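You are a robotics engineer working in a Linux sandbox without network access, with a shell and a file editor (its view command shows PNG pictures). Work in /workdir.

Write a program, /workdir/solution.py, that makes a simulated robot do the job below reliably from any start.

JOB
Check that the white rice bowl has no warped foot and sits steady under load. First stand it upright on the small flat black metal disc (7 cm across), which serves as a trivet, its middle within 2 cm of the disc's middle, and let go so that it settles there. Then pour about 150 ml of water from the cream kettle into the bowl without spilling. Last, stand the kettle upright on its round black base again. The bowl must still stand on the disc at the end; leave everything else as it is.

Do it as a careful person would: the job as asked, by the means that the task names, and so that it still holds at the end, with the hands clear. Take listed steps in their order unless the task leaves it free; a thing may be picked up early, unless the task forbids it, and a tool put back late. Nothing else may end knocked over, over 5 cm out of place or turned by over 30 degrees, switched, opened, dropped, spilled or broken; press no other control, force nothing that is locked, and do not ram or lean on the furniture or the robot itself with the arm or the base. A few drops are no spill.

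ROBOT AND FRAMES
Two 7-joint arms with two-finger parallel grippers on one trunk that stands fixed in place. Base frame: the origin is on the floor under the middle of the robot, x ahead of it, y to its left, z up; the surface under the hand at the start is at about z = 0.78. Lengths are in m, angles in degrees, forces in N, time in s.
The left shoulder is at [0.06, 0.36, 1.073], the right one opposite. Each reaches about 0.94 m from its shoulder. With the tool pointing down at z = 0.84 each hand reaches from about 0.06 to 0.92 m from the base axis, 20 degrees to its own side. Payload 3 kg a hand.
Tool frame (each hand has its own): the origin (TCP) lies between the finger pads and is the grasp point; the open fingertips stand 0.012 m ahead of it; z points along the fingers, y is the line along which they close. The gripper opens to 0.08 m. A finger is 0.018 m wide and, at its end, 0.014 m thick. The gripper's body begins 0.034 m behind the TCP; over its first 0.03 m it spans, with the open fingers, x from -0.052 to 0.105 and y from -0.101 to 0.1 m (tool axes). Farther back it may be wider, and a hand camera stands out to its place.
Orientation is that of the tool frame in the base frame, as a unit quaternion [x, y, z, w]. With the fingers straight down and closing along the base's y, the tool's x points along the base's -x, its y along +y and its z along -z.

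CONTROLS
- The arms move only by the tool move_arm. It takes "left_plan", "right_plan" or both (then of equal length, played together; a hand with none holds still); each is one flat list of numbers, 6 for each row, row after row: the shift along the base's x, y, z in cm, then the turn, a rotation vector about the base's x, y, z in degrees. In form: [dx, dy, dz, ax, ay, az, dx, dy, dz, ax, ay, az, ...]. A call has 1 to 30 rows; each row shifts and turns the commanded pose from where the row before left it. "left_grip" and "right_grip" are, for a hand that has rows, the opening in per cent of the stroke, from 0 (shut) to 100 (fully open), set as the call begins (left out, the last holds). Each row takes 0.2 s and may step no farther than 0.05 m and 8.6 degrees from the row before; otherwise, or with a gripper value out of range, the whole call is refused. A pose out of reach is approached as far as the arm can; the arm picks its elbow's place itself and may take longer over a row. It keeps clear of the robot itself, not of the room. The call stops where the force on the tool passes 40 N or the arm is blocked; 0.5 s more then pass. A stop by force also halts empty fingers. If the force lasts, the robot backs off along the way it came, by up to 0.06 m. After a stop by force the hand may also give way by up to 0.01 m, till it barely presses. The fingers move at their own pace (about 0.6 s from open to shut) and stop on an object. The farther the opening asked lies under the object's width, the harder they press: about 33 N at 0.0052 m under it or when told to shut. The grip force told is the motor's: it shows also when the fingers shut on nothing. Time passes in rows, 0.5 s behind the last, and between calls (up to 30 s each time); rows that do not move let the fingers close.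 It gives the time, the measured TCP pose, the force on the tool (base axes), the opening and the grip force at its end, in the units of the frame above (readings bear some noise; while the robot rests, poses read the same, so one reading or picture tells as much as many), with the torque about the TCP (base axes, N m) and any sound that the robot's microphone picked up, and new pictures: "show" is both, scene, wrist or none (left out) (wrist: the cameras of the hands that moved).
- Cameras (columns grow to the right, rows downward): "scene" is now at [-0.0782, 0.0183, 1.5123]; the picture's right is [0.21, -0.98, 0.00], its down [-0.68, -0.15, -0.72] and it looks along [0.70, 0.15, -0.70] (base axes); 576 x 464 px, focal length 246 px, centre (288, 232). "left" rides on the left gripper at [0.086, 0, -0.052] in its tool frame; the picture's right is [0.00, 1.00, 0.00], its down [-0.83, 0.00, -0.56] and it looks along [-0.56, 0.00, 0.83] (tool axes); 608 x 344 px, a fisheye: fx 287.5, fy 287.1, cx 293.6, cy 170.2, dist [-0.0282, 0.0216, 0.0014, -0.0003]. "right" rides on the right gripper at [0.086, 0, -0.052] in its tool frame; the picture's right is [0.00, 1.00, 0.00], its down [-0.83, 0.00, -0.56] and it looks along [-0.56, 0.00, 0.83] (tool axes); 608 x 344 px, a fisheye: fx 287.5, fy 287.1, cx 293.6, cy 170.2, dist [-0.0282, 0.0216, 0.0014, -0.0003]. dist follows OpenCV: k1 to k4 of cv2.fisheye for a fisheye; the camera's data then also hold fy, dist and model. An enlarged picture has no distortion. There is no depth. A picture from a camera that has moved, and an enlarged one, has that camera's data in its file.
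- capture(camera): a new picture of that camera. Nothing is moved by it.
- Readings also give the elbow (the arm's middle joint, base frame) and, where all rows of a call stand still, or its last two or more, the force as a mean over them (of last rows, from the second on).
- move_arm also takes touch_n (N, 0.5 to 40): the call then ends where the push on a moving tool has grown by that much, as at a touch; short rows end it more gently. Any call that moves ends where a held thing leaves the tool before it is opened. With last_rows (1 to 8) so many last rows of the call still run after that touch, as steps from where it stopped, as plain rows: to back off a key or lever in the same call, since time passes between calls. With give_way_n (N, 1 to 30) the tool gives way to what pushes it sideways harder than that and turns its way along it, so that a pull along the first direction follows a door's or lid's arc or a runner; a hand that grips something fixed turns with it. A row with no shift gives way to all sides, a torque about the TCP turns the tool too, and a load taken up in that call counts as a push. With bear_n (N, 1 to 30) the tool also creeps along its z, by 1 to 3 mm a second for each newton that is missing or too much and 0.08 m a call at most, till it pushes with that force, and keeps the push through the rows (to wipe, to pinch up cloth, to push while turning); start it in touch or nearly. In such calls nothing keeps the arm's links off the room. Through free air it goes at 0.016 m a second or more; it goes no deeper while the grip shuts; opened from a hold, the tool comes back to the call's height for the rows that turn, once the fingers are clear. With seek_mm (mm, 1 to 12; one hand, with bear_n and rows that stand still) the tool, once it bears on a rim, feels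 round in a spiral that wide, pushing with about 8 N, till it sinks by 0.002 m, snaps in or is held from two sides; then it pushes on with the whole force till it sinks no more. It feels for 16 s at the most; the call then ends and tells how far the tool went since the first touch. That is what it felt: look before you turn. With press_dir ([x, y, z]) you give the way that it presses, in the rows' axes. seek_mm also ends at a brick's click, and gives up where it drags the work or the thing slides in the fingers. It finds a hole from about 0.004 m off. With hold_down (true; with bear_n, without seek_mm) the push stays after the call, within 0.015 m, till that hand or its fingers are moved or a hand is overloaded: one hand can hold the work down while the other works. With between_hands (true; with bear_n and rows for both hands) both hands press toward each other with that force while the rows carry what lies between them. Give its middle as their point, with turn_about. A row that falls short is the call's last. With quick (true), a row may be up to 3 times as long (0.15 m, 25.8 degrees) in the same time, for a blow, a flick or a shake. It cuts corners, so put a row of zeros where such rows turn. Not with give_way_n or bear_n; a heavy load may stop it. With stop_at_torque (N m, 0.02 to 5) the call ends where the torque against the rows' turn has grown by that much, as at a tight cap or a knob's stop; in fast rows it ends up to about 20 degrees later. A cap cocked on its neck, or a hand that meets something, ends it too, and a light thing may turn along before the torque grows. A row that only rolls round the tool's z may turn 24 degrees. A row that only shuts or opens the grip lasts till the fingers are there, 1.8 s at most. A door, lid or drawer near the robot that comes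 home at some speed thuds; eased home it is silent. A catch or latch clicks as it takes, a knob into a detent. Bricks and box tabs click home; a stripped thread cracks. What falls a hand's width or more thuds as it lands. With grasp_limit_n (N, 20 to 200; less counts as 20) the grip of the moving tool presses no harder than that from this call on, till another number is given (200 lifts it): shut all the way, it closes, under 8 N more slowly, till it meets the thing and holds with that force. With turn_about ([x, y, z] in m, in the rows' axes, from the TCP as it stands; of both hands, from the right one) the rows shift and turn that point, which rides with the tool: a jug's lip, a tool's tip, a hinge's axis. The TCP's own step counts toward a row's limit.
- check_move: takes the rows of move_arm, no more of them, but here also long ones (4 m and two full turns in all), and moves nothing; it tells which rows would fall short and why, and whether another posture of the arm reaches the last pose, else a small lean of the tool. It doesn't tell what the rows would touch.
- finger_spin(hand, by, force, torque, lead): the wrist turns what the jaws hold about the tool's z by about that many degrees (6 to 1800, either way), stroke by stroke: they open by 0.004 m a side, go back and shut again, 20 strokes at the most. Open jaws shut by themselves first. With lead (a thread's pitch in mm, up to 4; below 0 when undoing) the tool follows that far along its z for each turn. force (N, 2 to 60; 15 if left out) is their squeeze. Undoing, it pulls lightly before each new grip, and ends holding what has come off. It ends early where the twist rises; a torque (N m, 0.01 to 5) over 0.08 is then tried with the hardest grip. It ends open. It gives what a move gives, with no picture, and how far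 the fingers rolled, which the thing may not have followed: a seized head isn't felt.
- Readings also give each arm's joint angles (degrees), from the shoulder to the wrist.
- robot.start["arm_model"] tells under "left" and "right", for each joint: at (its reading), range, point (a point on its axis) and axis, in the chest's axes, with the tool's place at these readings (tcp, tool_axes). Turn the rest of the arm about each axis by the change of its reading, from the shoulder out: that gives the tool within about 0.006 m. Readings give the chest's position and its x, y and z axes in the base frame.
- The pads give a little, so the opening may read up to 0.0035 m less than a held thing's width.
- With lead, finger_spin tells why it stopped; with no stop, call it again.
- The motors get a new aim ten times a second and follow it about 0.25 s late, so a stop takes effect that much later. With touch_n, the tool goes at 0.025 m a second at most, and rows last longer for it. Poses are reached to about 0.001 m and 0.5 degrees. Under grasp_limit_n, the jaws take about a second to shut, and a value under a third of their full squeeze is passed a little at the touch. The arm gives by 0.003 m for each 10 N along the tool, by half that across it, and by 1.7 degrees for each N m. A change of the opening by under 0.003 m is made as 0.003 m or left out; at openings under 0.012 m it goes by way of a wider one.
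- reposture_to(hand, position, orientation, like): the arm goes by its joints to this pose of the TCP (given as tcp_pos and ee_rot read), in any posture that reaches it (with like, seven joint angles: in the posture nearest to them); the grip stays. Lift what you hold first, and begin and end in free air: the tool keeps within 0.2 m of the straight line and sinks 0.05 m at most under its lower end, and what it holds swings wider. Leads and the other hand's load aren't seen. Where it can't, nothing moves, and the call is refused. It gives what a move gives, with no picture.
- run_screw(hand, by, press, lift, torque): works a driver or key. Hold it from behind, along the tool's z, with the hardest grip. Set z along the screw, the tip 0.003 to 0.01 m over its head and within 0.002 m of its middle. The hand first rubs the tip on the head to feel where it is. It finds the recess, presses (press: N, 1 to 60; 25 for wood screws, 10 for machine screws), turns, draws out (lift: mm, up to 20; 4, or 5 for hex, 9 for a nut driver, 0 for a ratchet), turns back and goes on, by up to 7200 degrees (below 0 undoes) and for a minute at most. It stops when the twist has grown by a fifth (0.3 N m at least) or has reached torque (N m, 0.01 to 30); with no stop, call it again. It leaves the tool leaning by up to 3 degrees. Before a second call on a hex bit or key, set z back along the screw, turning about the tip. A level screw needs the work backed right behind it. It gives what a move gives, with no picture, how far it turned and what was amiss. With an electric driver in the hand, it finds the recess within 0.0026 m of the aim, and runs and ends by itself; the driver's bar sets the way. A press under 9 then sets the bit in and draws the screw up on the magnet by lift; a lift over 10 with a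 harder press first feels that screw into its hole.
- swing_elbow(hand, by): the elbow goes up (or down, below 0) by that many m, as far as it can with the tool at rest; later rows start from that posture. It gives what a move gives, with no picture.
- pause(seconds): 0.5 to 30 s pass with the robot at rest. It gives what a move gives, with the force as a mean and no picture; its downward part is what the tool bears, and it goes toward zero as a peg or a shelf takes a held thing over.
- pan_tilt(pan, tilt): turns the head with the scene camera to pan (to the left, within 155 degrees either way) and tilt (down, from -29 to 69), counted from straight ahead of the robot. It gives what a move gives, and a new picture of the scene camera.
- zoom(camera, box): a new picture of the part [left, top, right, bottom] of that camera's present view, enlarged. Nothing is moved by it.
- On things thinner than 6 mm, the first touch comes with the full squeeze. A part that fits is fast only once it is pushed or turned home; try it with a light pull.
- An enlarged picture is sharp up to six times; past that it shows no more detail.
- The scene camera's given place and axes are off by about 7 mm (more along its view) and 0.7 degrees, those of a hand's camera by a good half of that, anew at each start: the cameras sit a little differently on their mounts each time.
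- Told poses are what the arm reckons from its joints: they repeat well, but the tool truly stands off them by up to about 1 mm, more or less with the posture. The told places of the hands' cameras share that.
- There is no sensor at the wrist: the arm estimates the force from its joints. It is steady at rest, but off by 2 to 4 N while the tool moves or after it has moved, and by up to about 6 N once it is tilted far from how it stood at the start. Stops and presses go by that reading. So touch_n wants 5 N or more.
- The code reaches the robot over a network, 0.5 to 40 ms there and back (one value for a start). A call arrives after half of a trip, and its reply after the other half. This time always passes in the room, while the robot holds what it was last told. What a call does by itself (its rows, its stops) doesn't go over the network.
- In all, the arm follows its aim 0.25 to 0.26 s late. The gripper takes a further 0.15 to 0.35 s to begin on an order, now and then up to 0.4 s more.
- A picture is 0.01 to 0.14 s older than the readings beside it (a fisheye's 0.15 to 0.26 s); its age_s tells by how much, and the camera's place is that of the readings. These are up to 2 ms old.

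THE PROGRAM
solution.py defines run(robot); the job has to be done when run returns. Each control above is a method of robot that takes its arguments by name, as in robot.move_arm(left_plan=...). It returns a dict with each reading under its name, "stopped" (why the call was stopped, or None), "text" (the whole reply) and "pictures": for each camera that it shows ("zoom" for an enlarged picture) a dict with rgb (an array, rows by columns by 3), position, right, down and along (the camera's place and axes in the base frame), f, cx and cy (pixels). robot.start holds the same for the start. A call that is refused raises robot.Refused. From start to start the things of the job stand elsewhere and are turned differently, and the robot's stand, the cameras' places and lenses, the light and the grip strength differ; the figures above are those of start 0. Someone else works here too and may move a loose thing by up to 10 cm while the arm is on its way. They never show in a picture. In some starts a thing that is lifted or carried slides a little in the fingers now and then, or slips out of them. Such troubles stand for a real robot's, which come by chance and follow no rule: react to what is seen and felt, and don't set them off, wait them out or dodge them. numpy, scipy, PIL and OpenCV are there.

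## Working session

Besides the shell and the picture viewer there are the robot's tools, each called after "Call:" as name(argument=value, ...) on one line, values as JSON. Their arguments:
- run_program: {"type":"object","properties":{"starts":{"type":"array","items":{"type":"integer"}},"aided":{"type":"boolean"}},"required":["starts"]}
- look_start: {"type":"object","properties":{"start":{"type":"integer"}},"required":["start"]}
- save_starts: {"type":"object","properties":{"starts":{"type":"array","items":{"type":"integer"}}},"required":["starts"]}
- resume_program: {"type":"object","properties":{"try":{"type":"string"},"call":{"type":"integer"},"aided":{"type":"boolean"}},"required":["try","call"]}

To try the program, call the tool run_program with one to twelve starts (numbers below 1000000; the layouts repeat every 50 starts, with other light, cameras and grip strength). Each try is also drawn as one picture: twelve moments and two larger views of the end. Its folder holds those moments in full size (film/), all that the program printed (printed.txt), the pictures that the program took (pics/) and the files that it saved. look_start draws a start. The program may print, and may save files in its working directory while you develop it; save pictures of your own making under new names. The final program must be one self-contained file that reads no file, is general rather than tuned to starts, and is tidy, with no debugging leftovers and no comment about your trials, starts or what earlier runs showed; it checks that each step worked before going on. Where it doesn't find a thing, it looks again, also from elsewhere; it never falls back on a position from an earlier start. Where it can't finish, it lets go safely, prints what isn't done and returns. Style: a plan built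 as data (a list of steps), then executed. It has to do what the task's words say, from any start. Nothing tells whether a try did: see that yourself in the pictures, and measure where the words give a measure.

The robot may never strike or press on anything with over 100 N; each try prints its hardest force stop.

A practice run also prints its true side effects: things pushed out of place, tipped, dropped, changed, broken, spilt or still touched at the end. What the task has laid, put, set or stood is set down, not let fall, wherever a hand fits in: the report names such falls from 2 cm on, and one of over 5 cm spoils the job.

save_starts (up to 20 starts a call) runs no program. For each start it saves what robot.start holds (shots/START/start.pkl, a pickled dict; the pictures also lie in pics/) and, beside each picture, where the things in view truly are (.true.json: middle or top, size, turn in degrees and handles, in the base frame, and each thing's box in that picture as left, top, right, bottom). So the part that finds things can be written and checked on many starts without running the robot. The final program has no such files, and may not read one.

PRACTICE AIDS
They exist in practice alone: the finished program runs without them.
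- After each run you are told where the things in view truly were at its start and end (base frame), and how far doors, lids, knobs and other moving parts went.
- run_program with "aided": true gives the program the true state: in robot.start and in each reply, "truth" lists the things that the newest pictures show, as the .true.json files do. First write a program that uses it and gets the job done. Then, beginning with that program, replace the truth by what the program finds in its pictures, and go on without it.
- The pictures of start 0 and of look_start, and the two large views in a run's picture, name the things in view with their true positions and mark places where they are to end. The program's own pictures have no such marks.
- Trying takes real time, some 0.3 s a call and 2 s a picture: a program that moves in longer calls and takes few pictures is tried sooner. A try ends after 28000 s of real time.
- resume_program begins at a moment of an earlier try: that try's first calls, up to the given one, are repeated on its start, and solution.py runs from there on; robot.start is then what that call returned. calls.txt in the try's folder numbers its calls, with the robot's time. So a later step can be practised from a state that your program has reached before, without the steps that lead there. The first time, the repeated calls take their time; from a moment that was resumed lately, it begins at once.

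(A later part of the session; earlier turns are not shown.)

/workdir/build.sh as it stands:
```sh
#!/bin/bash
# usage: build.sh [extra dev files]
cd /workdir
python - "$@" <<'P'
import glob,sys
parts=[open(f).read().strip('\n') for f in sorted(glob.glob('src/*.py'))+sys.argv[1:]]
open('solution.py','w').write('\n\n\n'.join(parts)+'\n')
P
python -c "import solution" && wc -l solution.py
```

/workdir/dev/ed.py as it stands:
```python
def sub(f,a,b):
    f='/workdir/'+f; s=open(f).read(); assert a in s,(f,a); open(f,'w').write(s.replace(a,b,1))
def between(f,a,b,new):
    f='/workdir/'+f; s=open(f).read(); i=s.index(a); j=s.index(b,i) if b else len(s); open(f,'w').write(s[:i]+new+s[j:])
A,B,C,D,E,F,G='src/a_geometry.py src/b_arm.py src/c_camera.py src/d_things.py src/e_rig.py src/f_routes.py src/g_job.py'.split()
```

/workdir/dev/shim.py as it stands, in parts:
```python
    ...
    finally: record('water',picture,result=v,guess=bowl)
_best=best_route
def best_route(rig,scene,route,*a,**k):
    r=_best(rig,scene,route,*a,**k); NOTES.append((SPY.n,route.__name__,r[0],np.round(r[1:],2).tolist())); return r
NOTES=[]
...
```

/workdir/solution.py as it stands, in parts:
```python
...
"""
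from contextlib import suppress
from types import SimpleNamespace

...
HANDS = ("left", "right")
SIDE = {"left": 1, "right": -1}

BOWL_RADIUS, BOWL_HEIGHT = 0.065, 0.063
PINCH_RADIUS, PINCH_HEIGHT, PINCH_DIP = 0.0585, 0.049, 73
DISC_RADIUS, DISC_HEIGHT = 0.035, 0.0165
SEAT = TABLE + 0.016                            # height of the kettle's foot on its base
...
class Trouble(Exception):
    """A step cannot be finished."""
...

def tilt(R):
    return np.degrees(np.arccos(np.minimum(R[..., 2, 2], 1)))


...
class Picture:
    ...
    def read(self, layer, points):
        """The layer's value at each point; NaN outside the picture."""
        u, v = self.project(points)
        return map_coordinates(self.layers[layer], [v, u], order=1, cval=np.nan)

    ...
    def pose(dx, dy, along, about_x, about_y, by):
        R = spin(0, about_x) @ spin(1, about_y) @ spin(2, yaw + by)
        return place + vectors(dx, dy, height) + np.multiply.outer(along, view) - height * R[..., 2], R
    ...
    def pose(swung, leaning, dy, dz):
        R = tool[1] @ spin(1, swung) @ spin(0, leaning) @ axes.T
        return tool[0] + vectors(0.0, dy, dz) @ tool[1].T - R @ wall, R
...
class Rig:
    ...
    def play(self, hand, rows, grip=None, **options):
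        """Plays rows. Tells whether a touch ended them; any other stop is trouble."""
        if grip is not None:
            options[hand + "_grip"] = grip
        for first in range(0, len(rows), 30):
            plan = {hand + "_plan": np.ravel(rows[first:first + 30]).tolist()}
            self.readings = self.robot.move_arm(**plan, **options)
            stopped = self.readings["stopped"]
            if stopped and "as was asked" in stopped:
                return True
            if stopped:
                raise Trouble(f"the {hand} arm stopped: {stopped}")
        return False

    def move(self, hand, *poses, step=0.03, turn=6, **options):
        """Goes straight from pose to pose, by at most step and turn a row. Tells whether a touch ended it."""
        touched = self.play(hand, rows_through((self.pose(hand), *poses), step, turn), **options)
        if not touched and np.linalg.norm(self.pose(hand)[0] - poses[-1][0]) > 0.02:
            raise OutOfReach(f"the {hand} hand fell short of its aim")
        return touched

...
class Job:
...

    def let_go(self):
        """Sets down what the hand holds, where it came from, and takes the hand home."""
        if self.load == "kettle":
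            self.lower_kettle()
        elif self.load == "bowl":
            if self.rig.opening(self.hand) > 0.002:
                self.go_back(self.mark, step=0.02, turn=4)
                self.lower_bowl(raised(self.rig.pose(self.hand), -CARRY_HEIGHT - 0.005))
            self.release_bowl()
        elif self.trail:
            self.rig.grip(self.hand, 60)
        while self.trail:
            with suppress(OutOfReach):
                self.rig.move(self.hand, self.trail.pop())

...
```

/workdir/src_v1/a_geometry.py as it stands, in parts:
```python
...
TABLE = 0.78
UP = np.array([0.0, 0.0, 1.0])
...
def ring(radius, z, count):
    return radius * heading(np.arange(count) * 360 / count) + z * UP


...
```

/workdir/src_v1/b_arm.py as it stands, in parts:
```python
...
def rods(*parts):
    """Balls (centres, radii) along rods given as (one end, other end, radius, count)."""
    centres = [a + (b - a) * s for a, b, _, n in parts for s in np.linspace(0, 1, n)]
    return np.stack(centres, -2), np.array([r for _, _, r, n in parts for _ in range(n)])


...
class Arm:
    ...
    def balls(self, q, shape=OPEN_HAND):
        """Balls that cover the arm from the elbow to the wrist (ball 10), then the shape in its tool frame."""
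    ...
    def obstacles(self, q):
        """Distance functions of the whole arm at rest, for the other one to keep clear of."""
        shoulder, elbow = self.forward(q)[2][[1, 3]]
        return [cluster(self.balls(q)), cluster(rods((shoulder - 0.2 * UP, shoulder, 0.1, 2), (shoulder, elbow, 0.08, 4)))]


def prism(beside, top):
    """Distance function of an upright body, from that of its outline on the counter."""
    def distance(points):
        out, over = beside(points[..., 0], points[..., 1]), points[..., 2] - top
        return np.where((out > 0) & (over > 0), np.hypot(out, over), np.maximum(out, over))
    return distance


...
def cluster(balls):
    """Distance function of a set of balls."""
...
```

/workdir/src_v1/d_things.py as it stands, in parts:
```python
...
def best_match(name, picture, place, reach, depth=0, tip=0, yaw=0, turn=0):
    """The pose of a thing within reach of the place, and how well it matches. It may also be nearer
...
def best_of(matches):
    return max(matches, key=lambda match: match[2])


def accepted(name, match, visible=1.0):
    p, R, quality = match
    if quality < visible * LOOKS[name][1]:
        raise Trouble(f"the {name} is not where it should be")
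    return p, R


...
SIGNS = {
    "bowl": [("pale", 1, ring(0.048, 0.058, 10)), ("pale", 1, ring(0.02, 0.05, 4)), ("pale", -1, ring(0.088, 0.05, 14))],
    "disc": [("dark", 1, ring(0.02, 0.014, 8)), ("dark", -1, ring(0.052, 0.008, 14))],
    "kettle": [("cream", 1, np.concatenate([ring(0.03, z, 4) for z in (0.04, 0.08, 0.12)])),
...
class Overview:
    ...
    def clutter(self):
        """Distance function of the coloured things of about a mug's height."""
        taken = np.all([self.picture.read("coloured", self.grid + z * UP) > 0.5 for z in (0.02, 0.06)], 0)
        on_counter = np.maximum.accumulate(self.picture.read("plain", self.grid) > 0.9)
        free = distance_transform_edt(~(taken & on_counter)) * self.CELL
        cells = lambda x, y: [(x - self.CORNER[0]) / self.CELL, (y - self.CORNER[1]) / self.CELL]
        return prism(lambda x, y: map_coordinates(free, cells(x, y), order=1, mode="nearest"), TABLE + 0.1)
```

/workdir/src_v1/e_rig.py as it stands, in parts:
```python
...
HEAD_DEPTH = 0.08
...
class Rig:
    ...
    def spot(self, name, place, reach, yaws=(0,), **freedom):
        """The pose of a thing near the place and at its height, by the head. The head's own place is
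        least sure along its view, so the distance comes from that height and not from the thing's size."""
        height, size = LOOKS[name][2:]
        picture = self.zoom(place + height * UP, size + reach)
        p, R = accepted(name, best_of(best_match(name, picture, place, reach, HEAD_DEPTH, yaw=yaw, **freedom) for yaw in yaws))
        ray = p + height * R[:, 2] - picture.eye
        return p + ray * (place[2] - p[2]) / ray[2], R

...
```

```bash
cd /workdir && diff src_v1/g_job.py src/g_job.py; diff src_v1/e_rig.py src/e_rig.py; diff src_v1/a_geometry.py src/a_geometry.py
```

```text
3c3,5
< SHORT_ML = 138
---
> HEAD_POSES = [(5, 45), (25, 50), (-15, 50), (5, 62)]
> LONGEST_STROKE = 38
> LAST_DIP = 106
6c8,9
< HEAD_POSES = [(5, 45), (25, 50), (-15, 50), (5, 62)]
---
> LEAST_ML = 138
> ATTEMPTS = 12
14,16c17,23
<         self.scene = SimpleNamespace()
<         self.hand, self.route, self.load = None, None, None
<         self.trail = []                 # the working hand's way back to its home pose
---
>         self.scene = SimpleNamespace()  # where the things were last seen
>         self.hand = self.way = None     # the working hand, and its way with the bowl or the kettle
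>         self.trail = []                 # that hand's poses since it left its home pose
>         self.load, self.mark = None, 0  # what it holds, and how long the trail was when it took that
>         self.hang = None                # the pose of the held kettle in the tool frame
>         self.tilts = []                 # the kettle's tilt at each pose of the trail
>         self.dry_dip = 0                # no water runs till the hand dips this far
18a26
>         self.water = 0.0                # the ml in it
20,22c28,29
<         self.water = 0.0
<         self.tilts = []                 # the kettle's tilt at each pose of the trail
<         self.dry_dip = 0                # no water runs till the hand dips this far
---
> 
>     # ------------------------------------------------------------ there and back
25,26c32,40
<         self.trail += [self.rig.pose(self.hand), *poses[:-1]]
<         return self.rig.move(self.hand, *poses, **options)
---
>         for pose in poses:
>             self.trail.append(self.rig.pose(self.hand))
>             self.rig.move(self.hand, pose, **options)
> 
>     def feel_for(self, pose, name):
>         self.trail.append(self.rig.pose(self.hand))
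>         touched = self.rig.move(self.hand, pose, step=0.01, touch_n=8)
>         if touched and np.linalg.norm(self.rig.pose(self.hand)[0] - pose[0]) > 0.006:
>             raise Trouble(f"the hand touched something on its way to the {name}")
29,35c43,51
<         if self.trail[mark:]:
<             self.rig.move(self.hand, *self.trail[mark:][::-1], **options)
<             del self.trail[mark:]
< 
<     def reach(self, pose, name):
<         if self.go(pose, step=0.01, touch_n=8) and np.linalg.norm(self.rig.pose(self.hand)[0] - pose[0]) > 0.006:
<             raise Trouble(f"the hand touched something on its way to the {name}")
---
>         """Retraces the trail down to a mark, leaving out poses that the arm cannot take again."""
>         while back := self.trail[mark:]:
>             try:
>                 with suppress(OutOfReach):
>                     self.rig.move(self.hand, *back[::-1], **options)
>             finally:
>                 here = self.rig.pose(self.hand)
>                 del self.trail[mark + np.argmax([unlike(here, pose) for pose in back] <= np.min(
>                     [unlike(here, pose) for pose in back]) + 0.003):]
46c62
<         elif self.trail:
---
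>         else:
48,50c64
<         while self.trail:
<             with suppress(OutOfReach):
<                 self.rig.move(self.hand, self.trail.pop())
---
>         self.go_back()
60,75d73
<     def find(self, view, name, z, **freedom):
<         """The pose of a thing at the first likely place that a close look bears out."""
<         for place in view.candidates(name):
<             with suppress(Trouble):
<                 return self.rig.spot(name, at_height(place, z), 0.04, **freedom)
< 
<     def bowl_by_head(self, reach):
<         """The pose of the bowl on the disc, with its distance from its size."""
<         picture = self.rig.zoom(self.scene.bowl + 0.04 * UP, 0.1)
<         return locate("bowl", picture, self.scene.bowl, reach, depth=HEAD_DEPTH, tip=10)
< 
<     def bowl_stands(self):
<         """Whether the head still sees the bowl where it was stood on the disc."""
<         with suppress(Trouble):
<             return apart(self.rig.spot("bowl", self.scene.bowl, 0.02, tip=10)[0], self.scene.bowl) < 0.012
< 
76a75
>         """Finds the things with the head, which turns elsewhere while one of them is missing."""
90c89
<                 self.see_kettle(kettle)
---
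>                 self.note_kettle(kettle)
95c94,114
<     def see_kettle(self, pose):
---
>     def find(self, view, name, z, **freedom):
>         """The pose of a thing at the first likely place that a close look bears out."""
>         for place in view.candidates(name):
>             with suppress(Trouble):
>                 return self.rig.spot(name, at_height(place, z), 0.04, **freedom)
>         return None
> 
>     def bowl_stands(self):
>         """Whether the head still sees the bowl where it was stood on the disc."""
>         with suppress(Trouble):
>             return apart(self.rig.spot("bowl", self.scene.bowl, 0.02, tip=10)[0], self.scene.bowl) < 0.012
>         return False
> 
>     def bowl_picture(self):
>         return self.rig.zoom(self.scene.bowl + 0.04 * UP, 0.1)
> 
>     def bowl_by_head(self, reach):
>         """The pose of the bowl on the disc, with its distance from its size."""
>         return locate("bowl", self.bowl_picture(), self.scene.bowl, reach, depth=HEAD_DEPTH, tip=10)
> 
>     def note_kettle(self, pose):
98a118
>         """Finds the standing kettle anew with the hand's camera, and returns the picture."""
100c120
<         self.see_kettle(locate("kettle", picture, self.scene.kettle, reach, 0.6, yaw=self.scene.spout, turn=turn))
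---
>         self.note_kettle(locate("kettle", picture, self.scene.kettle, reach, 0.6, yaw=self.scene.spout, turn=turn))
107,109c127,130
<         self.route = best_route(rig, scene, bowl_route, [(h, roll) for h in HANDS for roll in (90, -90)], BOWL_BOUNDS)
<         self.hand, roll, yaw = self.route[:3]
<         pinch = pinch_pose(scene.bowl, yaw, roll)
---
>         choices = [{"hand": hand, "roll": roll} for hand in HANDS for roll in (90, -90)]
>         way = self.way = best_way(rig, scene, bowl_route, choices, BOWL_BOUNDS)
>         hand = self.hand = way.hand
>         pinch = pinch_pose(scene.bowl, way.yaw, way.roll)
112,114c133,135
<         error = locate("bowl", rig.look(self.hand), scene.bowl, 0.06, tip=12 * self.covered)[0] - scene.bowl
<         self.go(backed(pinch_pose(scene.bowl + error, yaw, roll), 0.045))
<         foot, axes = locate("bowl", rig.look(self.hand), scene.bowl + error, 0.015, depth=0.015, tip=12)
---
>         error = locate("bowl", rig.look(hand), scene.bowl, 0.06, tip=12 * self.covered)[0] - scene.bowl
>         self.go(backed(pinch_pose(scene.bowl + error, way.yaw, way.roll), 0.045))
>         foot, axes = locate("bowl", rig.look(hand), scene.bowl + error, 0.015, depth=0.015, tip=12)
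117,118c138,139
<         self.reach(pinch_pose(scene.bowl, yaw, roll), "bowl")
<         if not 0.002 < rig.grip(self.hand, 0) < 0.012:
---
>         self.feel_for(pinch_pose(scene.bowl, way.yaw, way.roll), "bowl")
>         if not 0.002 < rig.grip(hand, 0) < 0.012:
121c142,160
<         rig.move(self.hand, raised(rig.pose(self.hand), CARRY_HEIGHT), step=0.01)
---
>         rig.move(hand, raised(rig.pose(hand), CARRY_HEIGHT), step=0.01)
> 
>     def place_bowl(self):
>         rig, scene, hand = self.rig, self.scene, self.hand
>         self.go(*bowl_route(scene, self.way)["carry"].poses, step=0.02, turn=4)
>         picture = rig.look(hand)
>         scene.disc = locate("disc", picture, scene.disc, 0.06, visible=0.7)[0]
>         self.go(self.over_disc(picture), step=0.012, turn=3)
>         over = self.over_disc(rig.look(hand))
>         self.go(over, step=0.012, turn=3)
>         self.covered = True
>         height = self.lower_bowl(raised(over, -CARRY_HEIGHT))
>         self.release_bowl()
>         scene.bowl, axes = locate("bowl", rig.look(hand), scene.disc + DISC_HEIGHT * UP, 0.025, depth=0.02, tip=15)
>         if apart(scene.bowl, scene.disc) > 0.012 or tilt(axes) > 10 or height < 0.006:
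>             raise Trouble("the bowl does not stand well on the disc")
>         self.go_back()
>         rig.true_head(scene.bowl - self.bowl_by_head(0.03)[0])
>         self.placed = True
128c167
<         foot, axes = held_bowl(picture, (p, R), self.route[1])
---
>         foot, axes = held_bowl(picture, (p, R), self.way.roll)
146,162c185,187
<     def place_bowl(self):
<         rig, scene, hand = self.rig, self.scene, self.hand
<         self.go(*bowl_route(scene, *self.route)[2][0][1:], step=0.02, turn=4)
<         picture = rig.look(hand)
<         scene.disc = locate("disc", picture, scene.disc, 0.06, visible=0.7)[0]
<         self.go(self.over_disc(picture), step=0.012, turn=3)
<         over = self.over_disc(rig.look(hand))
<         self.go(over, step=0.012, turn=3)
<         self.covered = True
<         height = self.lower_bowl(raised(over, -CARRY_HEIGHT))
<         self.release_bowl()
<         scene.bowl, axes = locate("bowl", rig.look(hand), scene.disc + DISC_HEIGHT * UP, 0.025, depth=0.02, tip=15)
<         if apart(scene.bowl, scene.disc) > 0.012 or tilt(axes) > 10 or height < 0.006:
<             raise Trouble("the bowl does not stand well on the disc")
<         self.go_back()
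<         rig.true_head(scene.bowl - self.bowl_by_head(0.03)[0])
<         self.placed = True
---
>     def check_bowl(self):
>         if not self.placed:
>             raise Trouble("the bowl has left its place on the disc")
164c189
<     # ------------------------------------------------------------ the kettle
---
>     # ------------------------------------------------------------ turning the kettle
166,169c191,194
<     def detour(self, spout, *free):
<         """The price of turning the kettle on its base and in the air."""
<         twisting = np.abs(wrap(spout - self.scene.spout)) * (1 if self.seated else 100)
<         return 0.001 * (twisting + np.abs(free[-2] - spout) + np.abs(free[-1]))
---
>     def turning_price(self, way):
>         """What it costs to turn the kettle, on its base and in the air."""
>         twist = np.abs(wrap(way.spout - self.scene.spout)) * (1 if self.seated else 100)
>         return 0.001 * (twist + np.abs(way.wait_yaw - way.spout) + np.abs(way.last_turn))
172,173c197,198
<         self.route = best_route(self.rig, self.scene, kettle_route, [(hand,) for hand in HANDS], KETTLE_BOUNDS,
<                                 (160, 12), self.detour)
---
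>         self.way = best_way(self.rig, self.scene, kettle_route, [{"hand": hand} for hand in HANDS],
>                             {"spout": (-60, 60), **KETTLE_BOUNDS}, (160, 12), self.turning_price)
176,177c201,202
<         """How far to turn the kettle next, with a little extra for slip; 0 once it stands as planned."""
<         left = wrap(self.route[1] - self.scene.spout)
---
>         """How far to turn the kettle next; 0 once it stands as planned."""
>         left = wrap(self.way.spout - self.scene.spout)
181a207
>         scene = self.scene
183,184c209
<             by = self.next_stroke()
<             if not by:
---
>             if not self.next_stroke():
186,187c211,214
<             self.hand, _, yaw, dip = best_route(self.rig, self.scene, twist_route, [(h, by) for h in HANDS], TWIST_BOUNDS)
<             self.go(stroke_route(self.scene, self.scene.spout, by, yaw, dip)[0][0][0], grip=60)
---
>             choices = [{"hand": hand, "by": self.next_stroke()} for hand in HANDS]
>             way = best_way(self.rig, scene, twist_route, choices, TWIST_BOUNDS)
>             self.hand = way.hand
>             self.go(stroke_route(scene, way, scene.spout)["approach"].poses[0], grip=60)
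190,191c217,219
<                 if self.next_stroke():
<                     self.stroke(self.next_stroke(), yaw, dip)
---
>                 way.by = self.next_stroke()
>                 if way.by:
>                     self.stroke(way)
195c223
<     def stroke(self, by, yaw, dip):
---
>     def stroke(self, way):
197c225
<         self.go(stroke_route(scene, scene.spout, by, yaw, dip)[0][0][-1])
---
>         self.go(stroke_route(scene, way, scene.spout)["approach"].poses[-1])
199,200c227,229
<         _, (first, *arc), away = [leg[0] for leg in stroke_route(scene, scene.spout, by, yaw, dip)]
<         self.reach(first, "lid's knob")
---
>         legs = stroke_route(scene, way, scene.spout)
>         knob, *arc = legs["turn"].poses
>         self.feel_for(knob, "lid's knob")
203c232
<         self.trail[1:] = away[::-1]
---
>         self.trail[1:] = legs["leave"].poses[::-1]
207,208c236,247
<         scene.spout += by / 2
<         self.look_at_kettle(0.015, abs(by) / 2 + 8)
---
>         scene.spout += way.by / 2
>         self.look_at_kettle(0.015, abs(way.by) / 2 + 8)
> 
>     # ------------------------------------------------------------ pouring
> 
>     def plan_again(self):
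>         """Fits the way to the kettle as it now stands, and looks at bowl and base while nothing hides them."""
>         self.check_bowl()
>         rig, scene = self.rig, self.scene
>         self.way = best_way(rig, scene, kettle_route, [{"hand": self.way.hand, "spout": scene.spout}],
>                             KETTLE_BOUNDS, (120, 8), self.turning_price, guess=self.way)
>         scene.bowl_by_head, scene.base_by_head = self.bowl_by_head(0.015), rig.spot("base", scene.kettle, 0.03)[0]
212,218c251,252
<         hand = self.hand = self.route[0]
<         self.check_bowl()
<         self.route = best_route(rig, scene, kettle_route, [(hand, scene.spout)], KETTLE_BOUNDS[1:], (120, 8),
<                                 self.detour, self.route[2:])
<         self.bowl_seen = self.bowl_by_head(0.015)
<         self.base_seen = rig.spot("base", scene.kettle, 0.03)[0]
<         self.go(*kettle_route(scene, hand, scene.spout, *self.route[2:])[0][0], grip=70)
---
>         hand = self.hand = self.way.hand
>         self.go(*kettle_route(scene, self.way)["approach"].poses, grip=70)
222c256,257
<         self.reach(hook_pose(scene.kettle, scene.spout), "handle")
---
>         self.way.spout = scene.spout
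>         self.feel_for(hook_pose(scene.kettle, scene.spout), "handle")
226,227c261
<         self.load, self.mark = "kettle", len(self.trail)
<         self.seated = False
---
>         self.load, self.mark, self.seated = "kettle", len(self.trail), False
230c264,265
<         if self.kettle_foot()[2] < SEAT + 0.02:
---
>         self.look_at_load()
>         if (rig.pose(hand)[0] + rig.pose(hand)[1] @ self.hang[0])[2] < SEAT + 0.02:
232c267
<         rig.move(hand, kettle_route(scene, hand, scene.spout, *self.route[2:])[2][0][-1], step=0.02, turn=3)
---
>         rig.move(hand, kettle_route(scene, self.way)["lift"].poses[-1], step=0.02, turn=3)
234,238c269,273
<     def kettle_foot(self):
<         picture = self.rig.look(self.hand)
<         p, R = self.rig.pose(self.hand)
<         self.hang = held_kettle(picture, (p, R))
<         return p + R @ self.hang[0]
---
>     def look_at_load(self, quick=False):
>         self.hang = held_kettle(self.rig.look(self.hand), self.rig.pose(self.hand), quick)
> 
>     def kettle_axes(self):
>         return self.rig.pose(self.hand)[1] @ self.hang[1]
241,243c276,277
<         scene = self.scene
<         self.go(*kettle_route(scene, self.hand, scene.spout, *self.route[2:])[3][0], step=0.02, turn=3)
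<         self.kettle_foot()
---
>         self.go(*kettle_route(self.scene, self.way)["carry"].poses, step=0.02, turn=3)
>         self.look_at_load()
244a279,282
>         self.tip(46, step=0.015, turn=2)
>         foot, axes = self.scene.bowl_by_head
>         match = fit(self.bowl_picture(), bowl_model, lambda dx, dy: (foot + vectors(dx, dy, 0.0), axes), [0.002] * 2)
>         accepted("bowl", match, 0.7)
247c285
<         """Tips the hand with the kettle's lip over the bowl, and notes how far the kettle was tipped before."""
---
>         """Tips the hand with the kettle's lip over the bowl, and sees how the kettle hangs then."""
249,251c287,290
<         self.tilts[len(self.trail):] = []
<         self.tilts += [tilt(rig.pose(hand)[1] @ self.hang[1])] * (len(self.trail) + 1 - len(self.tilts))
<         self.go(pour_pose(self.scene.bowl, sum(self.route[-2:]), dip, self.hang), show="wrist", **pace)
---
>         del self.tilts[len(self.trail):]
>         self.tilts += [tilt(self.kettle_axes())] * (len(self.trail) + 1 - len(self.tilts))
>         self.go(pour_pose(self.scene.bowl, self.way.wait_yaw + self.way.last_turn, dip, self.hang),
>                 show="wrist", **pace)
255c294,308
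<         return water_in(self.rig.zoom(self.scene.bowl + 0.04 * UP, 0.1), self.bowl_seen)
---
>         return water_in(self.bowl_picture(), self.scene.bowl_by_head)
> 
>     def pour(self):
>         """Pours, tips back, measures the still pool, and tops it up if it is short."""
>         self.dry_dip = min(self.dry_dip, 70)
>         for _ in range(4):
>             self.pour_to(np.clip(self.water + 45, FIRST_LEVEL, LAST_LEVEL))
>             dry = np.flatnonzero(np.array(self.tilts) < tilt(self.kettle_axes()) - 5)
>             self.go_back(max([self.mark + 2, *dry]), step=0.02, turn=3.5)
>             self.rig.rest(0.5)
>             self.look_at_load(quick=True)
>             self.water = self.gauge()
>             if self.water >= LEAST_ML:
>                 return
>         raise Trouble(f"only {self.water:.0f} ml are in the bowl")
261c314
<         while self.water + flow < level:
---
>         for _ in range(120):
262a316,317
>             if flow >= missing or dip > LAST_DIP:
>                 break
266c321
<             elif dip < LAST_DIP:
---
>             else:
269,270d323
<             else:
<                 break
274c327
<         self.dry_dip = dip_of(rig.pose(hand)[1]) - 2
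---
>         self.dry_dip = dip - 2
276,290c329
<     def pour(self):
<         rig, hand = self.rig, self.hand
<         self.tip(46, step=0.015, turn=2)
<         self.follow_bowl()
<         self.dry_dip = min(self.dry_dip, 70)
<         for _ in range(4):
<             self.pour_to(np.clip(self.water + 45, FIRST_LEVEL, LAST_LEVEL))
<             low = np.flatnonzero(np.array(self.tilts) < tilt(rig.pose(hand)[1] @ self.hang[1]) - 5)
<             self.go_back(low[-1], step=0.02, turn=3.5)
<             rig.rest(0.5)
<             self.kettle_foot()
<             self.water = self.gauge()
<             if self.water >= SHORT_ML:
<                 return
<         raise Trouble(f"only {self.water:.0f} ml are in the bowl")
---
>     # ------------------------------------------------------------ putting the kettle back
292,296c331,345
<     def follow_bowl(self):
<         """Makes sure that the bowl has not stirred since the head saw it unhidden."""
<         foot, axes = self.bowl_seen
<         picture = self.rig.zoom(foot + 0.04 * UP, 0.1)
<         accepted("bowl", fit(picture, bowl_model, lambda dx, dy: (foot + vectors(dx, dy, 0.0), axes), [0.002] * 2), 0.7)
---
>     def return_kettle(self):
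>         rig, scene = self.rig, self.scene
>         if len(self.trail) > self.mark + 1:
>             self.go_back(self.mark + 1, step=0.02, turn=3.5)
>             with suppress(Trouble):
>                 shift = rig.spot("base", scene.base_by_head, 0.11)[0] - scene.base_by_head
>                 if np.linalg.norm(shift) > 0.004:
>                     scene.base = scene.base + shift
>         self.lower_kettle()
>         scene.kettle = scene.base
>         picture = self.look_at_kettle(0.02, 8)
>         if apart(scene.kettle, locate("base", picture, scene.base, 0.02, visible=0.6)[0]) > 0.008:
>             raise Trouble("the kettle does not stand well on its base")
>         self.seated = True
>         self.go_back()
303,304c352,353
<             self.kettle_foot()
<             R = swing(rig.pose(hand)[1] @ self.hang[1][:, 2], UP) @ rig.pose(hand)[1]
---
>             self.look_at_load()
>             R = swing(self.kettle_axes()[:, 2], UP) @ rig.pose(hand)[1]
314,331d362
<     def return_kettle(self):
<         rig, scene = self.rig, self.scene
<         if len(self.trail) > self.mark + 1:
<             self.go_back(self.mark + 1, step=0.02, turn=3.5)
<             with suppress(Trouble):
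<                 shift = rig.spot("base", self.base_seen, 0.11)[0] - self.base_seen
<                 scene.base = scene.base + shift * (np.linalg.norm(shift) > 0.004)
<         self.lower_kettle()
<         scene.kettle = scene.base
<         picture = self.look_at_kettle(0.02, 8)
<         if apart(scene.kettle, locate("base", picture, scene.base, 0.02, visible=0.6)[0]) > 0.008:
<             raise Trouble("the kettle does not stand well on its base")
<         self.seated = True
<         self.go_back()
< 
<     def check_bowl(self):
<         if not self.placed:
<             raise Trouble("the bowl has left its place on the disc")
332a364
> # ---------------------------------------------------------------- the plan
337a370,373
> def hand_out(job):
>     return bool(job.trail)
> 
> 
343c379,383
<     return job.water < SHORT_ML
---
>     return job.water < LEAST_ML
> 
> 
> def kettle_astray(job):
>     return not job.seated
347c387
<     return water_short(job) or not job.seated
---
>     return water_short(job) or kettle_astray(job)
349a390
> LET_GO = ("let go and take the hand back", Job.let_go, hand_out)
350a392
>     LET_GO,
359c401,402
<     ("look at the kettle again", Job.survey, kettle_wanted),
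---
>     ("look at the turned kettle", Job.survey, kettle_wanted),
>     ("fit the way to the turned kettle", Job.plan_again, kettle_wanted),
363c406
<     ("stand the kettle on its base", Job.return_kettle, lambda job: not job.seated),
---
>     ("stand the kettle on its base", Job.return_kettle, kettle_astray),
366a410,411
> GOALS = [("standing the bowl on the disc", bowl_astray), ("pouring 150 ml into the bowl", water_short),
>          ("standing the kettle on its base", kettle_astray), ("taking the hand clear", hand_out)]
369,371c414,416
< def run(robot):
<     job = Job(robot)
<     for _ in range(10):
---
> def carry_out(job, plan):
>     """Runs the steps that are still needed. Tells whether all of them worked."""
>     for name, step, needed in plan:
373,378c418,420
<             for name, step, needed in PLAN:
<                 if needed(job):
<                     step(job)
<             print(f"Done: the bowl stands on the disc with about {job.water:.0f} ml, the kettle on its base.")
<             return
<         except (Trouble, robot.Refused) as trouble:
---
>             if needed(job):
>                 step(job)
>         except (Trouble, job.rig.robot.Refused) as trouble:
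380,385c422,432
<         try:
<             job.let_go()
<         except (Trouble, robot.Refused) as trouble:
<             print(f"Could not take the hand back: {trouble}.")
<             break
<     print("Not done:", name)
---
>             return False
>     return True
> 
> 
> def run(robot):
>     job = Job(robot)
>     if any(carry_out(job, PLAN) for _ in range(ATTEMPTS)):
>         print(f"Done: the bowl stands on the disc with about {job.water:.0f} ml, the kettle on its base.")
>     else:
>         carry_out(job, [LET_GO])
>         print("Not done:", "; ".join(goal for goal, missed in GOALS if missed(job)) or "the last check")
```

```bash
cd /workdir && python - <<'P'
exec(open('dev/ed.py').read())
sub(A,"from contextlib import suppress\n","from collections import namedtuple\nfrom contextlib import suppress\n")
sub(A,'SIDE = {"left": 1, "right": -1}\n','OTHER = {"left": "right", "right": "left"}\nSIDE = {"left": 1, "right": -1}\n')
sub(A,"LAST_DIP = 106\n","")
sub(A,"DISC_RADIUS, DISC_HEIGHT = 0.035, 0.0165","DISC_HEIGHT = 0.0165")
sub(A,'''def tilt(R):''','''def unlike(a, b):
    """The distance between two poses, with a radian counted as 0.1 m."""
    return np.linalg.norm(a[0] - b[0]) + 0.1 * Rotation.from_matrix(a[1] @ b[1].T).magnitude()


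def tilt(R):''')
between(G,"        while back := self.trail[mark:]:","    def let_go(self):",'''        while back := self.trail[mark:]:
            try:
                self.rig.move(self.hand, *back[::-1], **options)
                del self.trail[mark:]
            except Trouble as trouble:
                nearest = np.argmin([unlike(self.rig.pose(self.hand), pose) for pose in back])
                del self.trail[mark + nearest:]
                if not isinstance(trouble, OutOfReach):
                    raise

''')
sub(E,'''                raise Trouble(f"the {hand} arm stopped: {stopped}")
''','''                raise Trouble(f"the {hand} arm stopped: {stopped}")
            if "out of reach" in self.readings["text"]:
                break
''')
s=open('dev/shim.py').read()
s=s.replace('''_best=best_route
def best_route(rig,scene,route,*a,**k):
    r=_best(rig,scene,route,*a,**k); NOTES.append((SPY.n,route.__name__,r[0],np.round(r[1:],2).tolist())); return r''','''_best=best_way
def best_way(rig,scene,route,*a,**k):
    r=_best(rig,scene,route,*a,**k); NOTES.append((SPY.n,route.__name__,r.hand,np.round([v for n,v in vars(r).items() if n!='hand'],2).tolist())); return r''')
open('dev/shim.py','w').write(s)
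P
./build.sh dev/shim.py; awk 'length>120{print FILENAME": "FNR": "length}' src/*.py; python -m pyflakes solution.py 2>&1 | head; grep -n "out of reach" runs/03[4-6]*/printed.txt | cut -c1-400
```

```text
1332 solution.py
src/b_arm.py: 101: 123
src/d_things.py: 137: 121
src/e_rig.py: 90: 127
python3.13: No module named pyflakes
runs/035_start117/printed.txt:4:seat touch [-5.9]; SHORT 196 ["left hand out of reach, approached as far as the arm can: row 1 (row 1: the arm can't take that pose from this posture; short by 0.0 m and 3.0 degrees)"] [[24.5, 50.7, 7.3, 87.1, 143.7, 52.6, 18.7]]
```

```bash
cd /workdir && python - <<'P'
exec(open('dev/ed.py').read())
sub(B,'''        return [cluster(self.balls(q)), cluster(rods((shoulder - 0.2 * UP, shoulder, 0.1, 2), (shoulder, elbow, 0.08, 4)))]''',
'''        upper_arm = rods((shoulder - 0.2 * UP, shoulder, 0.1, 2), (shoulder, elbow, 0.08, 4))
        return [cluster(self.balls(q)), cluster(upper_arm)]''')
sub(D,'''    "bowl": [("pale", 1, ring(0.048, 0.058, 10)), ("pale", 1, ring(0.02, 0.05, 4)), ("pale", -1, ring(0.088, 0.05, 14))],''',
'''    "bowl": [("pale", 1, ring(0.048, 0.058, 10)), ("pale", 1, ring(0.02, 0.05, 4)),
             ("pale", -1, ring(0.088, 0.05, 14))],''')
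sub(E,'''        p, R = accepted(name, best_of(best_match(name, picture, place, reach, HEAD_DEPTH, yaw=yaw, **freedom) for yaw in yaws))
''','''        matches = [best_match(name, picture, place, reach, HEAD_DEPTH, yaw=yaw, **freedom) for yaw in yaws]
        p, R = accepted(name, best_of(matches))
''')
sub(D,'''        cells = lambda x, y: [(x - self.CORNER[0]) / self.CELL, (y - self.CORNER[1]) / self.CELL]
        return prism(lambda x, y: map_coordinates(free, cells(x, y), order=1, mode="nearest"), TABLE + 0.1)''',
'''
        def beside(x, y):
            cells = [(x - self.CORNER[0]) / self.CELL, (y - self.CORNER[1]) / self.CELL]
            return map_coordinates(free, cells, order=1, mode="nearest")
        return prism(beside, TABLE + 0.1)''')
P
cat > dev/unused.py <<'P'
import ast,re,glob
src='\n'.join(open(f).read() for f in sorted(glob.glob('/workdir/src/*.py')))
t=ast.parse(src)
names=set()
for n in ast.walk(t):
    if isinstance(n,(ast.FunctionDef,ast.ClassDef)): names.add(n.name)
    if isinstance(n,ast.Name): names.add(n.id)
    if isinstance(n,ast.Attribute): names.add(n.attr)
    if isinstance(n,ast.alias): names.add(n.asname or n.name)
defs={n.name for n in ast.walk(t) if isinstance(n,(ast.FunctionDef,ast.ClassDef))}|{n.id for n in ast.walk(t) if isinstance(n,ast.Name) and isinstance(n.ctx,ast.Store)}|{n.attr for n in ast.walk(t) if isinstance(n,ast.Attribute) and isinstance(n.ctx,ast.Store)}|{n.asname or n.name for n in ast.walk(t) if isinstance(n,ast.alias)}
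loads={n.id for n in ast.walk(t) if isinstance(n,ast.Name) and isinstance(n.ctx,ast.Load)}|{n.attr for n in ast.walk(t) if isinstance(n,ast.Attribute) and isinstance(n.ctx,ast.Load)}
print('unused',defs-loads)
import builtins
args={a.arg for n in ast.walk(t) if isinstance(n,ast.arguments) for a in n.args+n.kwonlyargs+[x for x in (n.vararg,n.kwarg) if x]}|{n.name for n in ast.walk(t) if isinstance(n,ast.ExceptHandler)}
print('undefined',{n.id for n in ast.walk(t) if isinstance(n,ast.Name) and isinstance(n.ctx,ast.Load)}-defs-args-set(dir(builtins)))
for f in ast.walk(t):
    if isinstance(f,ast.FunctionDef):
        st={n.id for n in ast.walk(f) if isinstance(n,ast.Name) and isinstance(n.ctx,ast.Store)}|{a.arg for a in f.args.args}
        ld={n.id for n in ast.walk(f) if isinstance(n,ast.Name) and isinstance(n.ctx,ast.Load)}
        if st-ld-{'_','self'}: print(f.name,st-ld)
P
python dev/unused.py; ./build.sh dev/shim.py
```

```text
unused {'_', '__init__'}
undefined set()
always {'job'}
1338 solution.py
```

Call:
run_program(starts=[113,133], aided=true)

```text
start 113: the program ran to its end; ended at 358 s after 194 calls; force stops 0; side effects: none; picture: runs/037_start113/film.png
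truly, at the start (base frame, m): rice bowl middle [0.654, -0.075, 0.812], turned -124.0 degrees; burner cap middle [0.537, 0.219, 0.788], turned 61.0 degrees; kettle middle [0.84, -0.325, 0.894], turned -90.0 degrees; urn tap lever middle [0.585, -0.56, 0.953], turned to 0.0 degrees (shut 0.0, open 60.0); mug middle [0.763, 0.19, 0.828], turned -80.0 degrees; sponge middle [0.58, -0.3, 0.795]; microwave power dial middle [0.64, 0.547, 0.974], turned to 180.0 degrees (shut 0.0, open 180.0); urn heat dial middle [0.632, -0.5, 0.831], turned to 180.0 degrees (shut 180.0, open 0.0); kettle lid middle [0.841, -0.297, 0.995], turned to -0.0 degrees (shut 0.0, open 82.0)
truly, at the end (base frame, m): rice bowl middle [0.533, 0.215, 0.828], turned -78.0 degrees; burner cap middle [0.537, 0.219, 0.788], turned 61.0 degrees; kettle middle [0.822, -0.271, 0.894], turned 128.0 degrees; urn tap lever middle [0.585, -0.56, 0.953], turned to 0.0 degrees (shut 0.0, open 60.0); urn lid middle [0.741, -0.56, 1.187], turned -90.0 degrees; microwave power dial middle [0.64, 0.547, 0.974], turned to 180.0 degrees (shut 0.0, open 180.0)
truly, parts that move: urn tap lever turns from 0 (shut) to 60 (open) degrees: 0 at the start, 0 to 0 on the way, 0 at the end; microwave power dial turns from 0 (shut) to 180 (open) degrees: 180 at the start, 180 to 180 on the way, 180 at the end; urn heat dial turns from 180 (shut) to 0 (open) degrees: 180 at the start, 180 to 180 on the way, 180 at the end; kettle lid turns from 0 (shut) to 82 (open) degrees: -0 at the start, -0 to 2.7 on the way, -0 at the end; kettle switch turns from 0 (shut) to 14 (open) degrees: -0 at the start, -0 to -0 on the way, 0 at the end; tea table right drawer slides from 0 (shut) to 320 (open) mm: 0 at the start, 0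 to 0 on the way, 0 at the end; microwave timer dial turns from 0 (shut) to 300 (open) degrees: -0 at the start, -0 to -0 on the way, -0 at the end; lunch box lid turns from 0 (shut) to 105 (open) degrees: -0 at the start, -0 to -0 on the way, -0 at the end
seat touch [-7.0]; Done: the bowl stands on the disc with about 176 ml, the kettle on its base.
end t 357.8 calls 194

start 133: the program ran to its end; ended at 295 s after 183 calls; force stops 0; side effects: none; picture: runs/037_start133/film.png
truly, at the start (base frame, m): rice bowl middle [0.678, 0.018, 0.812], turned -163.0 degrees; burner cap middle [0.503, -0.146, 0.788], turned -138.0 degrees; kettle middle [0.84, -0.311, 0.894], turned -90.0 degrees; urn tap lever middle [0.585, -0.56, 0.953], turned to 0.0 degrees (shut 0.0, open 60.0); sponge middle [0.58, -0.3, 0.795]; kettle lid middle [0.841, -0.283, 0.995], turned to -0.0 degrees (shut 0.0, open 82.0); urn heat dial middle [0.632, -0.5, 0.831], turned to 180.0 degrees (shut 180.0, open 0.0); kettle switch middle [0.743, -0.335, 0.818], turned to -0.0 degrees (shut 0.0, open 14.0); mug middle [0.763, 0.204, 0.828], turned -80.0 degrees; urn middle [0.715, -0.56, 0.975], turned -90.0 degrees; tea towel middle [0.421, -0.603, 0.781], its own corners [[0.341, -0.45, 0.782], [0.339, -0.746, 0.781], [0.492, -0.753, 0.781], [0.494, -0.457, 0.782]], 100% lying open; kettle base middle [0.84, -0.28, 0.791], turned -90.0 degrees; mug middle [0.896, 0.079, 0.828], turned -103.0 degrees
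truly, at the end (base frame, m): rice bowl middle [0.513, -0.146, 0.828], turned 170.0 degrees; burner cap middle [0.503, -0.146, 0.788], turned -138.0 degrees; kettle middle [0.825, -0.256, 0.894], turned 125.0 degrees; urn tap lever middle [0.585, -0.56, 0.953], turned to 0.0 degrees (shut 0.0, open 60.0); urn lid middle [0.741, -0.56, 1.187], turned -90.0 degrees; microwave power dial middle [0.64, 0.547, 0.974], turned to 180.0 degrees (shut 0.0, open 180.0)
truly, parts that move: urn tap lever turns from 0 (shut) to 60 (open) degrees: 0 at the start, 0 to 0 on the way, 0 at the end; kettle lid turns from 0 (shut) to 82 (open) degrees: -0 at the start, -0 to 3.5 on the way, -0 at the end; urn heat dial turns from 180 (shut) to 0 (open) degrees: 180 at the start, 180 to 180 on the way, 180 at the end; kettle switch turns from 0 (shut) to 14 (open) degrees: -0 at the start, -0 to -0 on the way, 0 at the end; microwave power dial turns from 0 (shut) to 180 (open) degrees: 180 at the start, 180 to 180 on the way, 180 at the end; tea table right drawer slides from 0 (shut) to 320 (open) mm: 0 at the start, 0 to 0 on the way, 0 at the end
seat touch [-4.4]; Done: the bowl stands on the disc with about 149 ml, the kettle on its base.
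end t 294.1 calls 183
```

```bash
cd /workdir && export OMP_NUM_THREADS=1 && python dev/s2.py 037; cat dev/s3.py; python dev/s3.py 037; python dev/s2.py 034 035 036 | grep -v '^   ' | cut -c1-200
```

```text
037_start113 bowl 6mm/3° kettle 2mm/0° z0.894 onset d84/76 131,132,132,137 d94 => 176 | b:l k:l-51 t:r-38 k:l-50 kq0.41
037_start133 bowl 10mm/3° kettle 4mm/0° z0.894 onset d81/77 119,124,125,133 d96 => 149 | b:r k:l-53 t:r-38 k:l-53 kq0.27
exec(open('/workdir/dev/an.py').read())
for pat in sys.argv[1:]:
    E=fits(pat)
    for run in sorted({e['run'] for e in E}):
        W=[e for e in E if e['run']==run and e['tag']=='water']; out=[]; last=None; prev=None
        for e in W:
            if not e['result']: continue
            h=min(HANDS,key=lambda h:e['rd'][h+'_tcp_pos'][2]); d=round(dip_of(tool(e['rd'],h)[1]))
            if 'pour_to' not in e['line']: out.append('=>%.0f |'%e['result']); last=None; prev=e['result']; continue
            if prev and abs(e['result']-prev)<4: continue
            prev=None
            out.append(('d%d:'%d if d!=last else '')+'%.0f'%e['result']); last=d
        print(run,' '.join(out)[:700])
037_start113 d84:32 d86:42 49 d88:50 52 d90:56 57 d92:60 65 d93:72 78 d94:86 105 110 114 122 123 125 131 132 132 137 =>176 |
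037_start133 d81:18 d83:25 39 d86:40 48 d88:57 d87:53 d89:54 53 d91:56 55 d93:62 63 d94:75 80 d96:89 106 111 119 124 125 133 =>149 |
034_start105 bowl 6mm/5° kettle 4mm/0° z0.894 onset d81/77 114,117,125,138 d85 => 128 ; 157,159,159,162 d93 => 147 | b:l k:l-53 t:r-38 k:l-53 kq0.37
034_start109 bowl 5mm/5° kettle 4mm/0° z0.894 onset d82/77 120,125,123,133 d87 => 144 | b:l k:l2 t:r-38 k:l1 kq0.34
034_start110 bowl 11mm/3° kettle 5mm/0° z0.894 onset d81/76 123,127,131,135 d94 => 123 ; 147,146,151,159 d95 => 145 | b:r k:l-50 t:r-38 t:r-12 k:l-52 kq0.31
034_start118 bowl 6mm/3° kettle 1mm/0° z0.894 onset d82/77 118,119,118,134 d83 => 119 ; 157,157,160,162 d87 => 147 | b:l k:r-53 t:r-38 t:r7 k:r-51 kq0.27
034_start121 bowl 8mm/5° kettle 5mm/0° z0.894 onset d81/75 127,128,128,135 d94 => 127 ; 152,156,159,163 d94 => 151 | b:r k:l-55 t:r-38 t:r-38 t:r-6 k:l-53 kq0.21
035_start111 bowl 6mm/3° kettle 1mm/0° z0.894 onset d79/75 122,126,125,132 d82 => 146 | b:l k:l-57 t:r-38 k:l-58 kq0.39
035_start112 bowl 5mm/5° kettle 3mm/0° z0.894 onset d81/77 108,110,112,147 d84 => 127 ; 146,146,145,161 d93 => 151 | b:l b:r k:l-54 t:r-38 t:r-7 k:l-55 kq0.37
035_start114 bowl 4mm/3° kettle 0mm/0° z0.894 onset d85/79 127,128,130,145 d89 => 147 | b:l k:l-2 t:r-38 k:l-3 kq0.39
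035_start115 bowl 6mm/5° kettle 1mm/0° z0.894 onset d96/80 100,113,120,128 d98 => 135 ; 155,159,161,164 d98 => 148 | b:r k:l-54 t:r-38 k:l-55 kq0.31
035_start116 bowl 3mm/3° kettle 3mm/0° z0.894 onset d85/78 125,126,129,134 d90 => 150 | b:l k:l-54 t:r-38 k:l-56 kq0.43
035_start117 bowl 6mm/5° kettle 2mm/0° z0.894 onset d68/74 83,91,111,124 d81 => 117 ; 153,158,159,161 d81 => 149 | b:l b:l k:l-54 t:r-38 k:l-59 kq0.37
035_start119 bowl 10mm/5° kettle 2mm/0° z0.894 onset d96/80 130,129,133,137 d99 => 152 | b:l k:l6 t:r-38 k:l5 kq0.35
035_start120 bowl 6mm/5° kettle 1mm/0° z0.894 onset d93/81 103,113,120,127 d93 => 152 | b:l k:l-4 t:r-38 k:l-4 kq0.43
035_start122 bowl 4mm/3° kettle 2mm/0° z0.894 onset d84/76 98,110,122,131 d96 => 153 | b:l k:l2 t:r-38 t:r5 k:l0 kq0.35
035_start123 bowl 7mm/5° kettle 2mm/0° z0.894 onset d84/77 126,131,129,140 d97 => 150 | b:r k:l3 t:r-38 k:l3 kq0.41
035_start124 bowl 7mm/5° kettle 3mm/0° z0.894 onset d80/75 124,125,125,132 d83 => 147 | b:r k:l11 t:l-38 k:l10 kq0.39
036_start127 bowl 6mm/3° kettle 4mm/0° z0.894 onset d81/76 131,132,132,134 d92 => 123 ; 152,152,159,161 d93 => 147 | b:l k:l-15 t:r-38 k:l-15 kq0.40
036_start128 bowl 3mm/5° kettle 4mm/0° z0.894 onset d81/77 125,131,132,140 d93 => 141 | b:r k:l-17 t:r-38 k:l-16 kq0.33
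036_start129 bowl 2mm/3° kettle 2mm/0° z0.894 onset d84/77 125,127,131,134 d95 => 121 ; 155,157,157,161 d96 => 146 | b:l b:l k:l-57 t:r-38 t:r-10 k:l-56 kq0.34
036_start130 bowl 3mm/3° kettle 2mm/0° z0.894 onset d90/81 125,122,127,144 d93 => 153 | b:l k:l-50 t:r-38 k:l-49 kq0.38
036_start131 bowl 7mm/3° kettle 0mm/0° z0.894 onset d85/78 104,107,109,125 d90 => 145 | b:l k:l9 t:r-38 k:l9 kq0.44
036_start132 bowl 7mm/5° kettle 1mm/0° z0.894 onset d81/76 111,118,124,133 d94 => 124 ; 154,156,160,164 d95 => 153 | b:r b:r k:l-16 t:r-38 k:l-16 kq0.38
036_start134 bowl 5mm/5° kettle 2mm/0° z0.894 onset d78/74 125,126,130,138 d90 => 126 ; 144,152,156,161 d91 => 150 | b:r k:l-15 t:r-38 k:l-15 kq0.40
036_start135 bowl 9mm/3° kettle 1mm/0° z0.894 onset d84/77 122,126,127,133 d97 => 152 | b:l b:l k:l-17 t:r-38 k:l-15 kq0.38
036_start136 bowl 4mm/5° kettle 2mm/0° z0.894 onset d93/81 38,78,104,121 d95 => 148 | b:l k:l-21 t:r-38 k:l-19 kq0.36
036_start138 bowl 6mm/2° kettle 1mm/0° z0.894 onset d85/78 116,120,120,129 d91 => 152 | b:r b:l k:l-54 t:r-38 k:l-56 kq0.40
036_start139 bowl 3mm/3° kettle 2mm/0° z0.894 onset d80/77 127,127,129,133 d93 => 124 ; 157,156,158,164 d94 => 168 | b:l b:l k:l-56 t:r-38 t:r-38 t:r-31 k:l-51 kq0.33
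```

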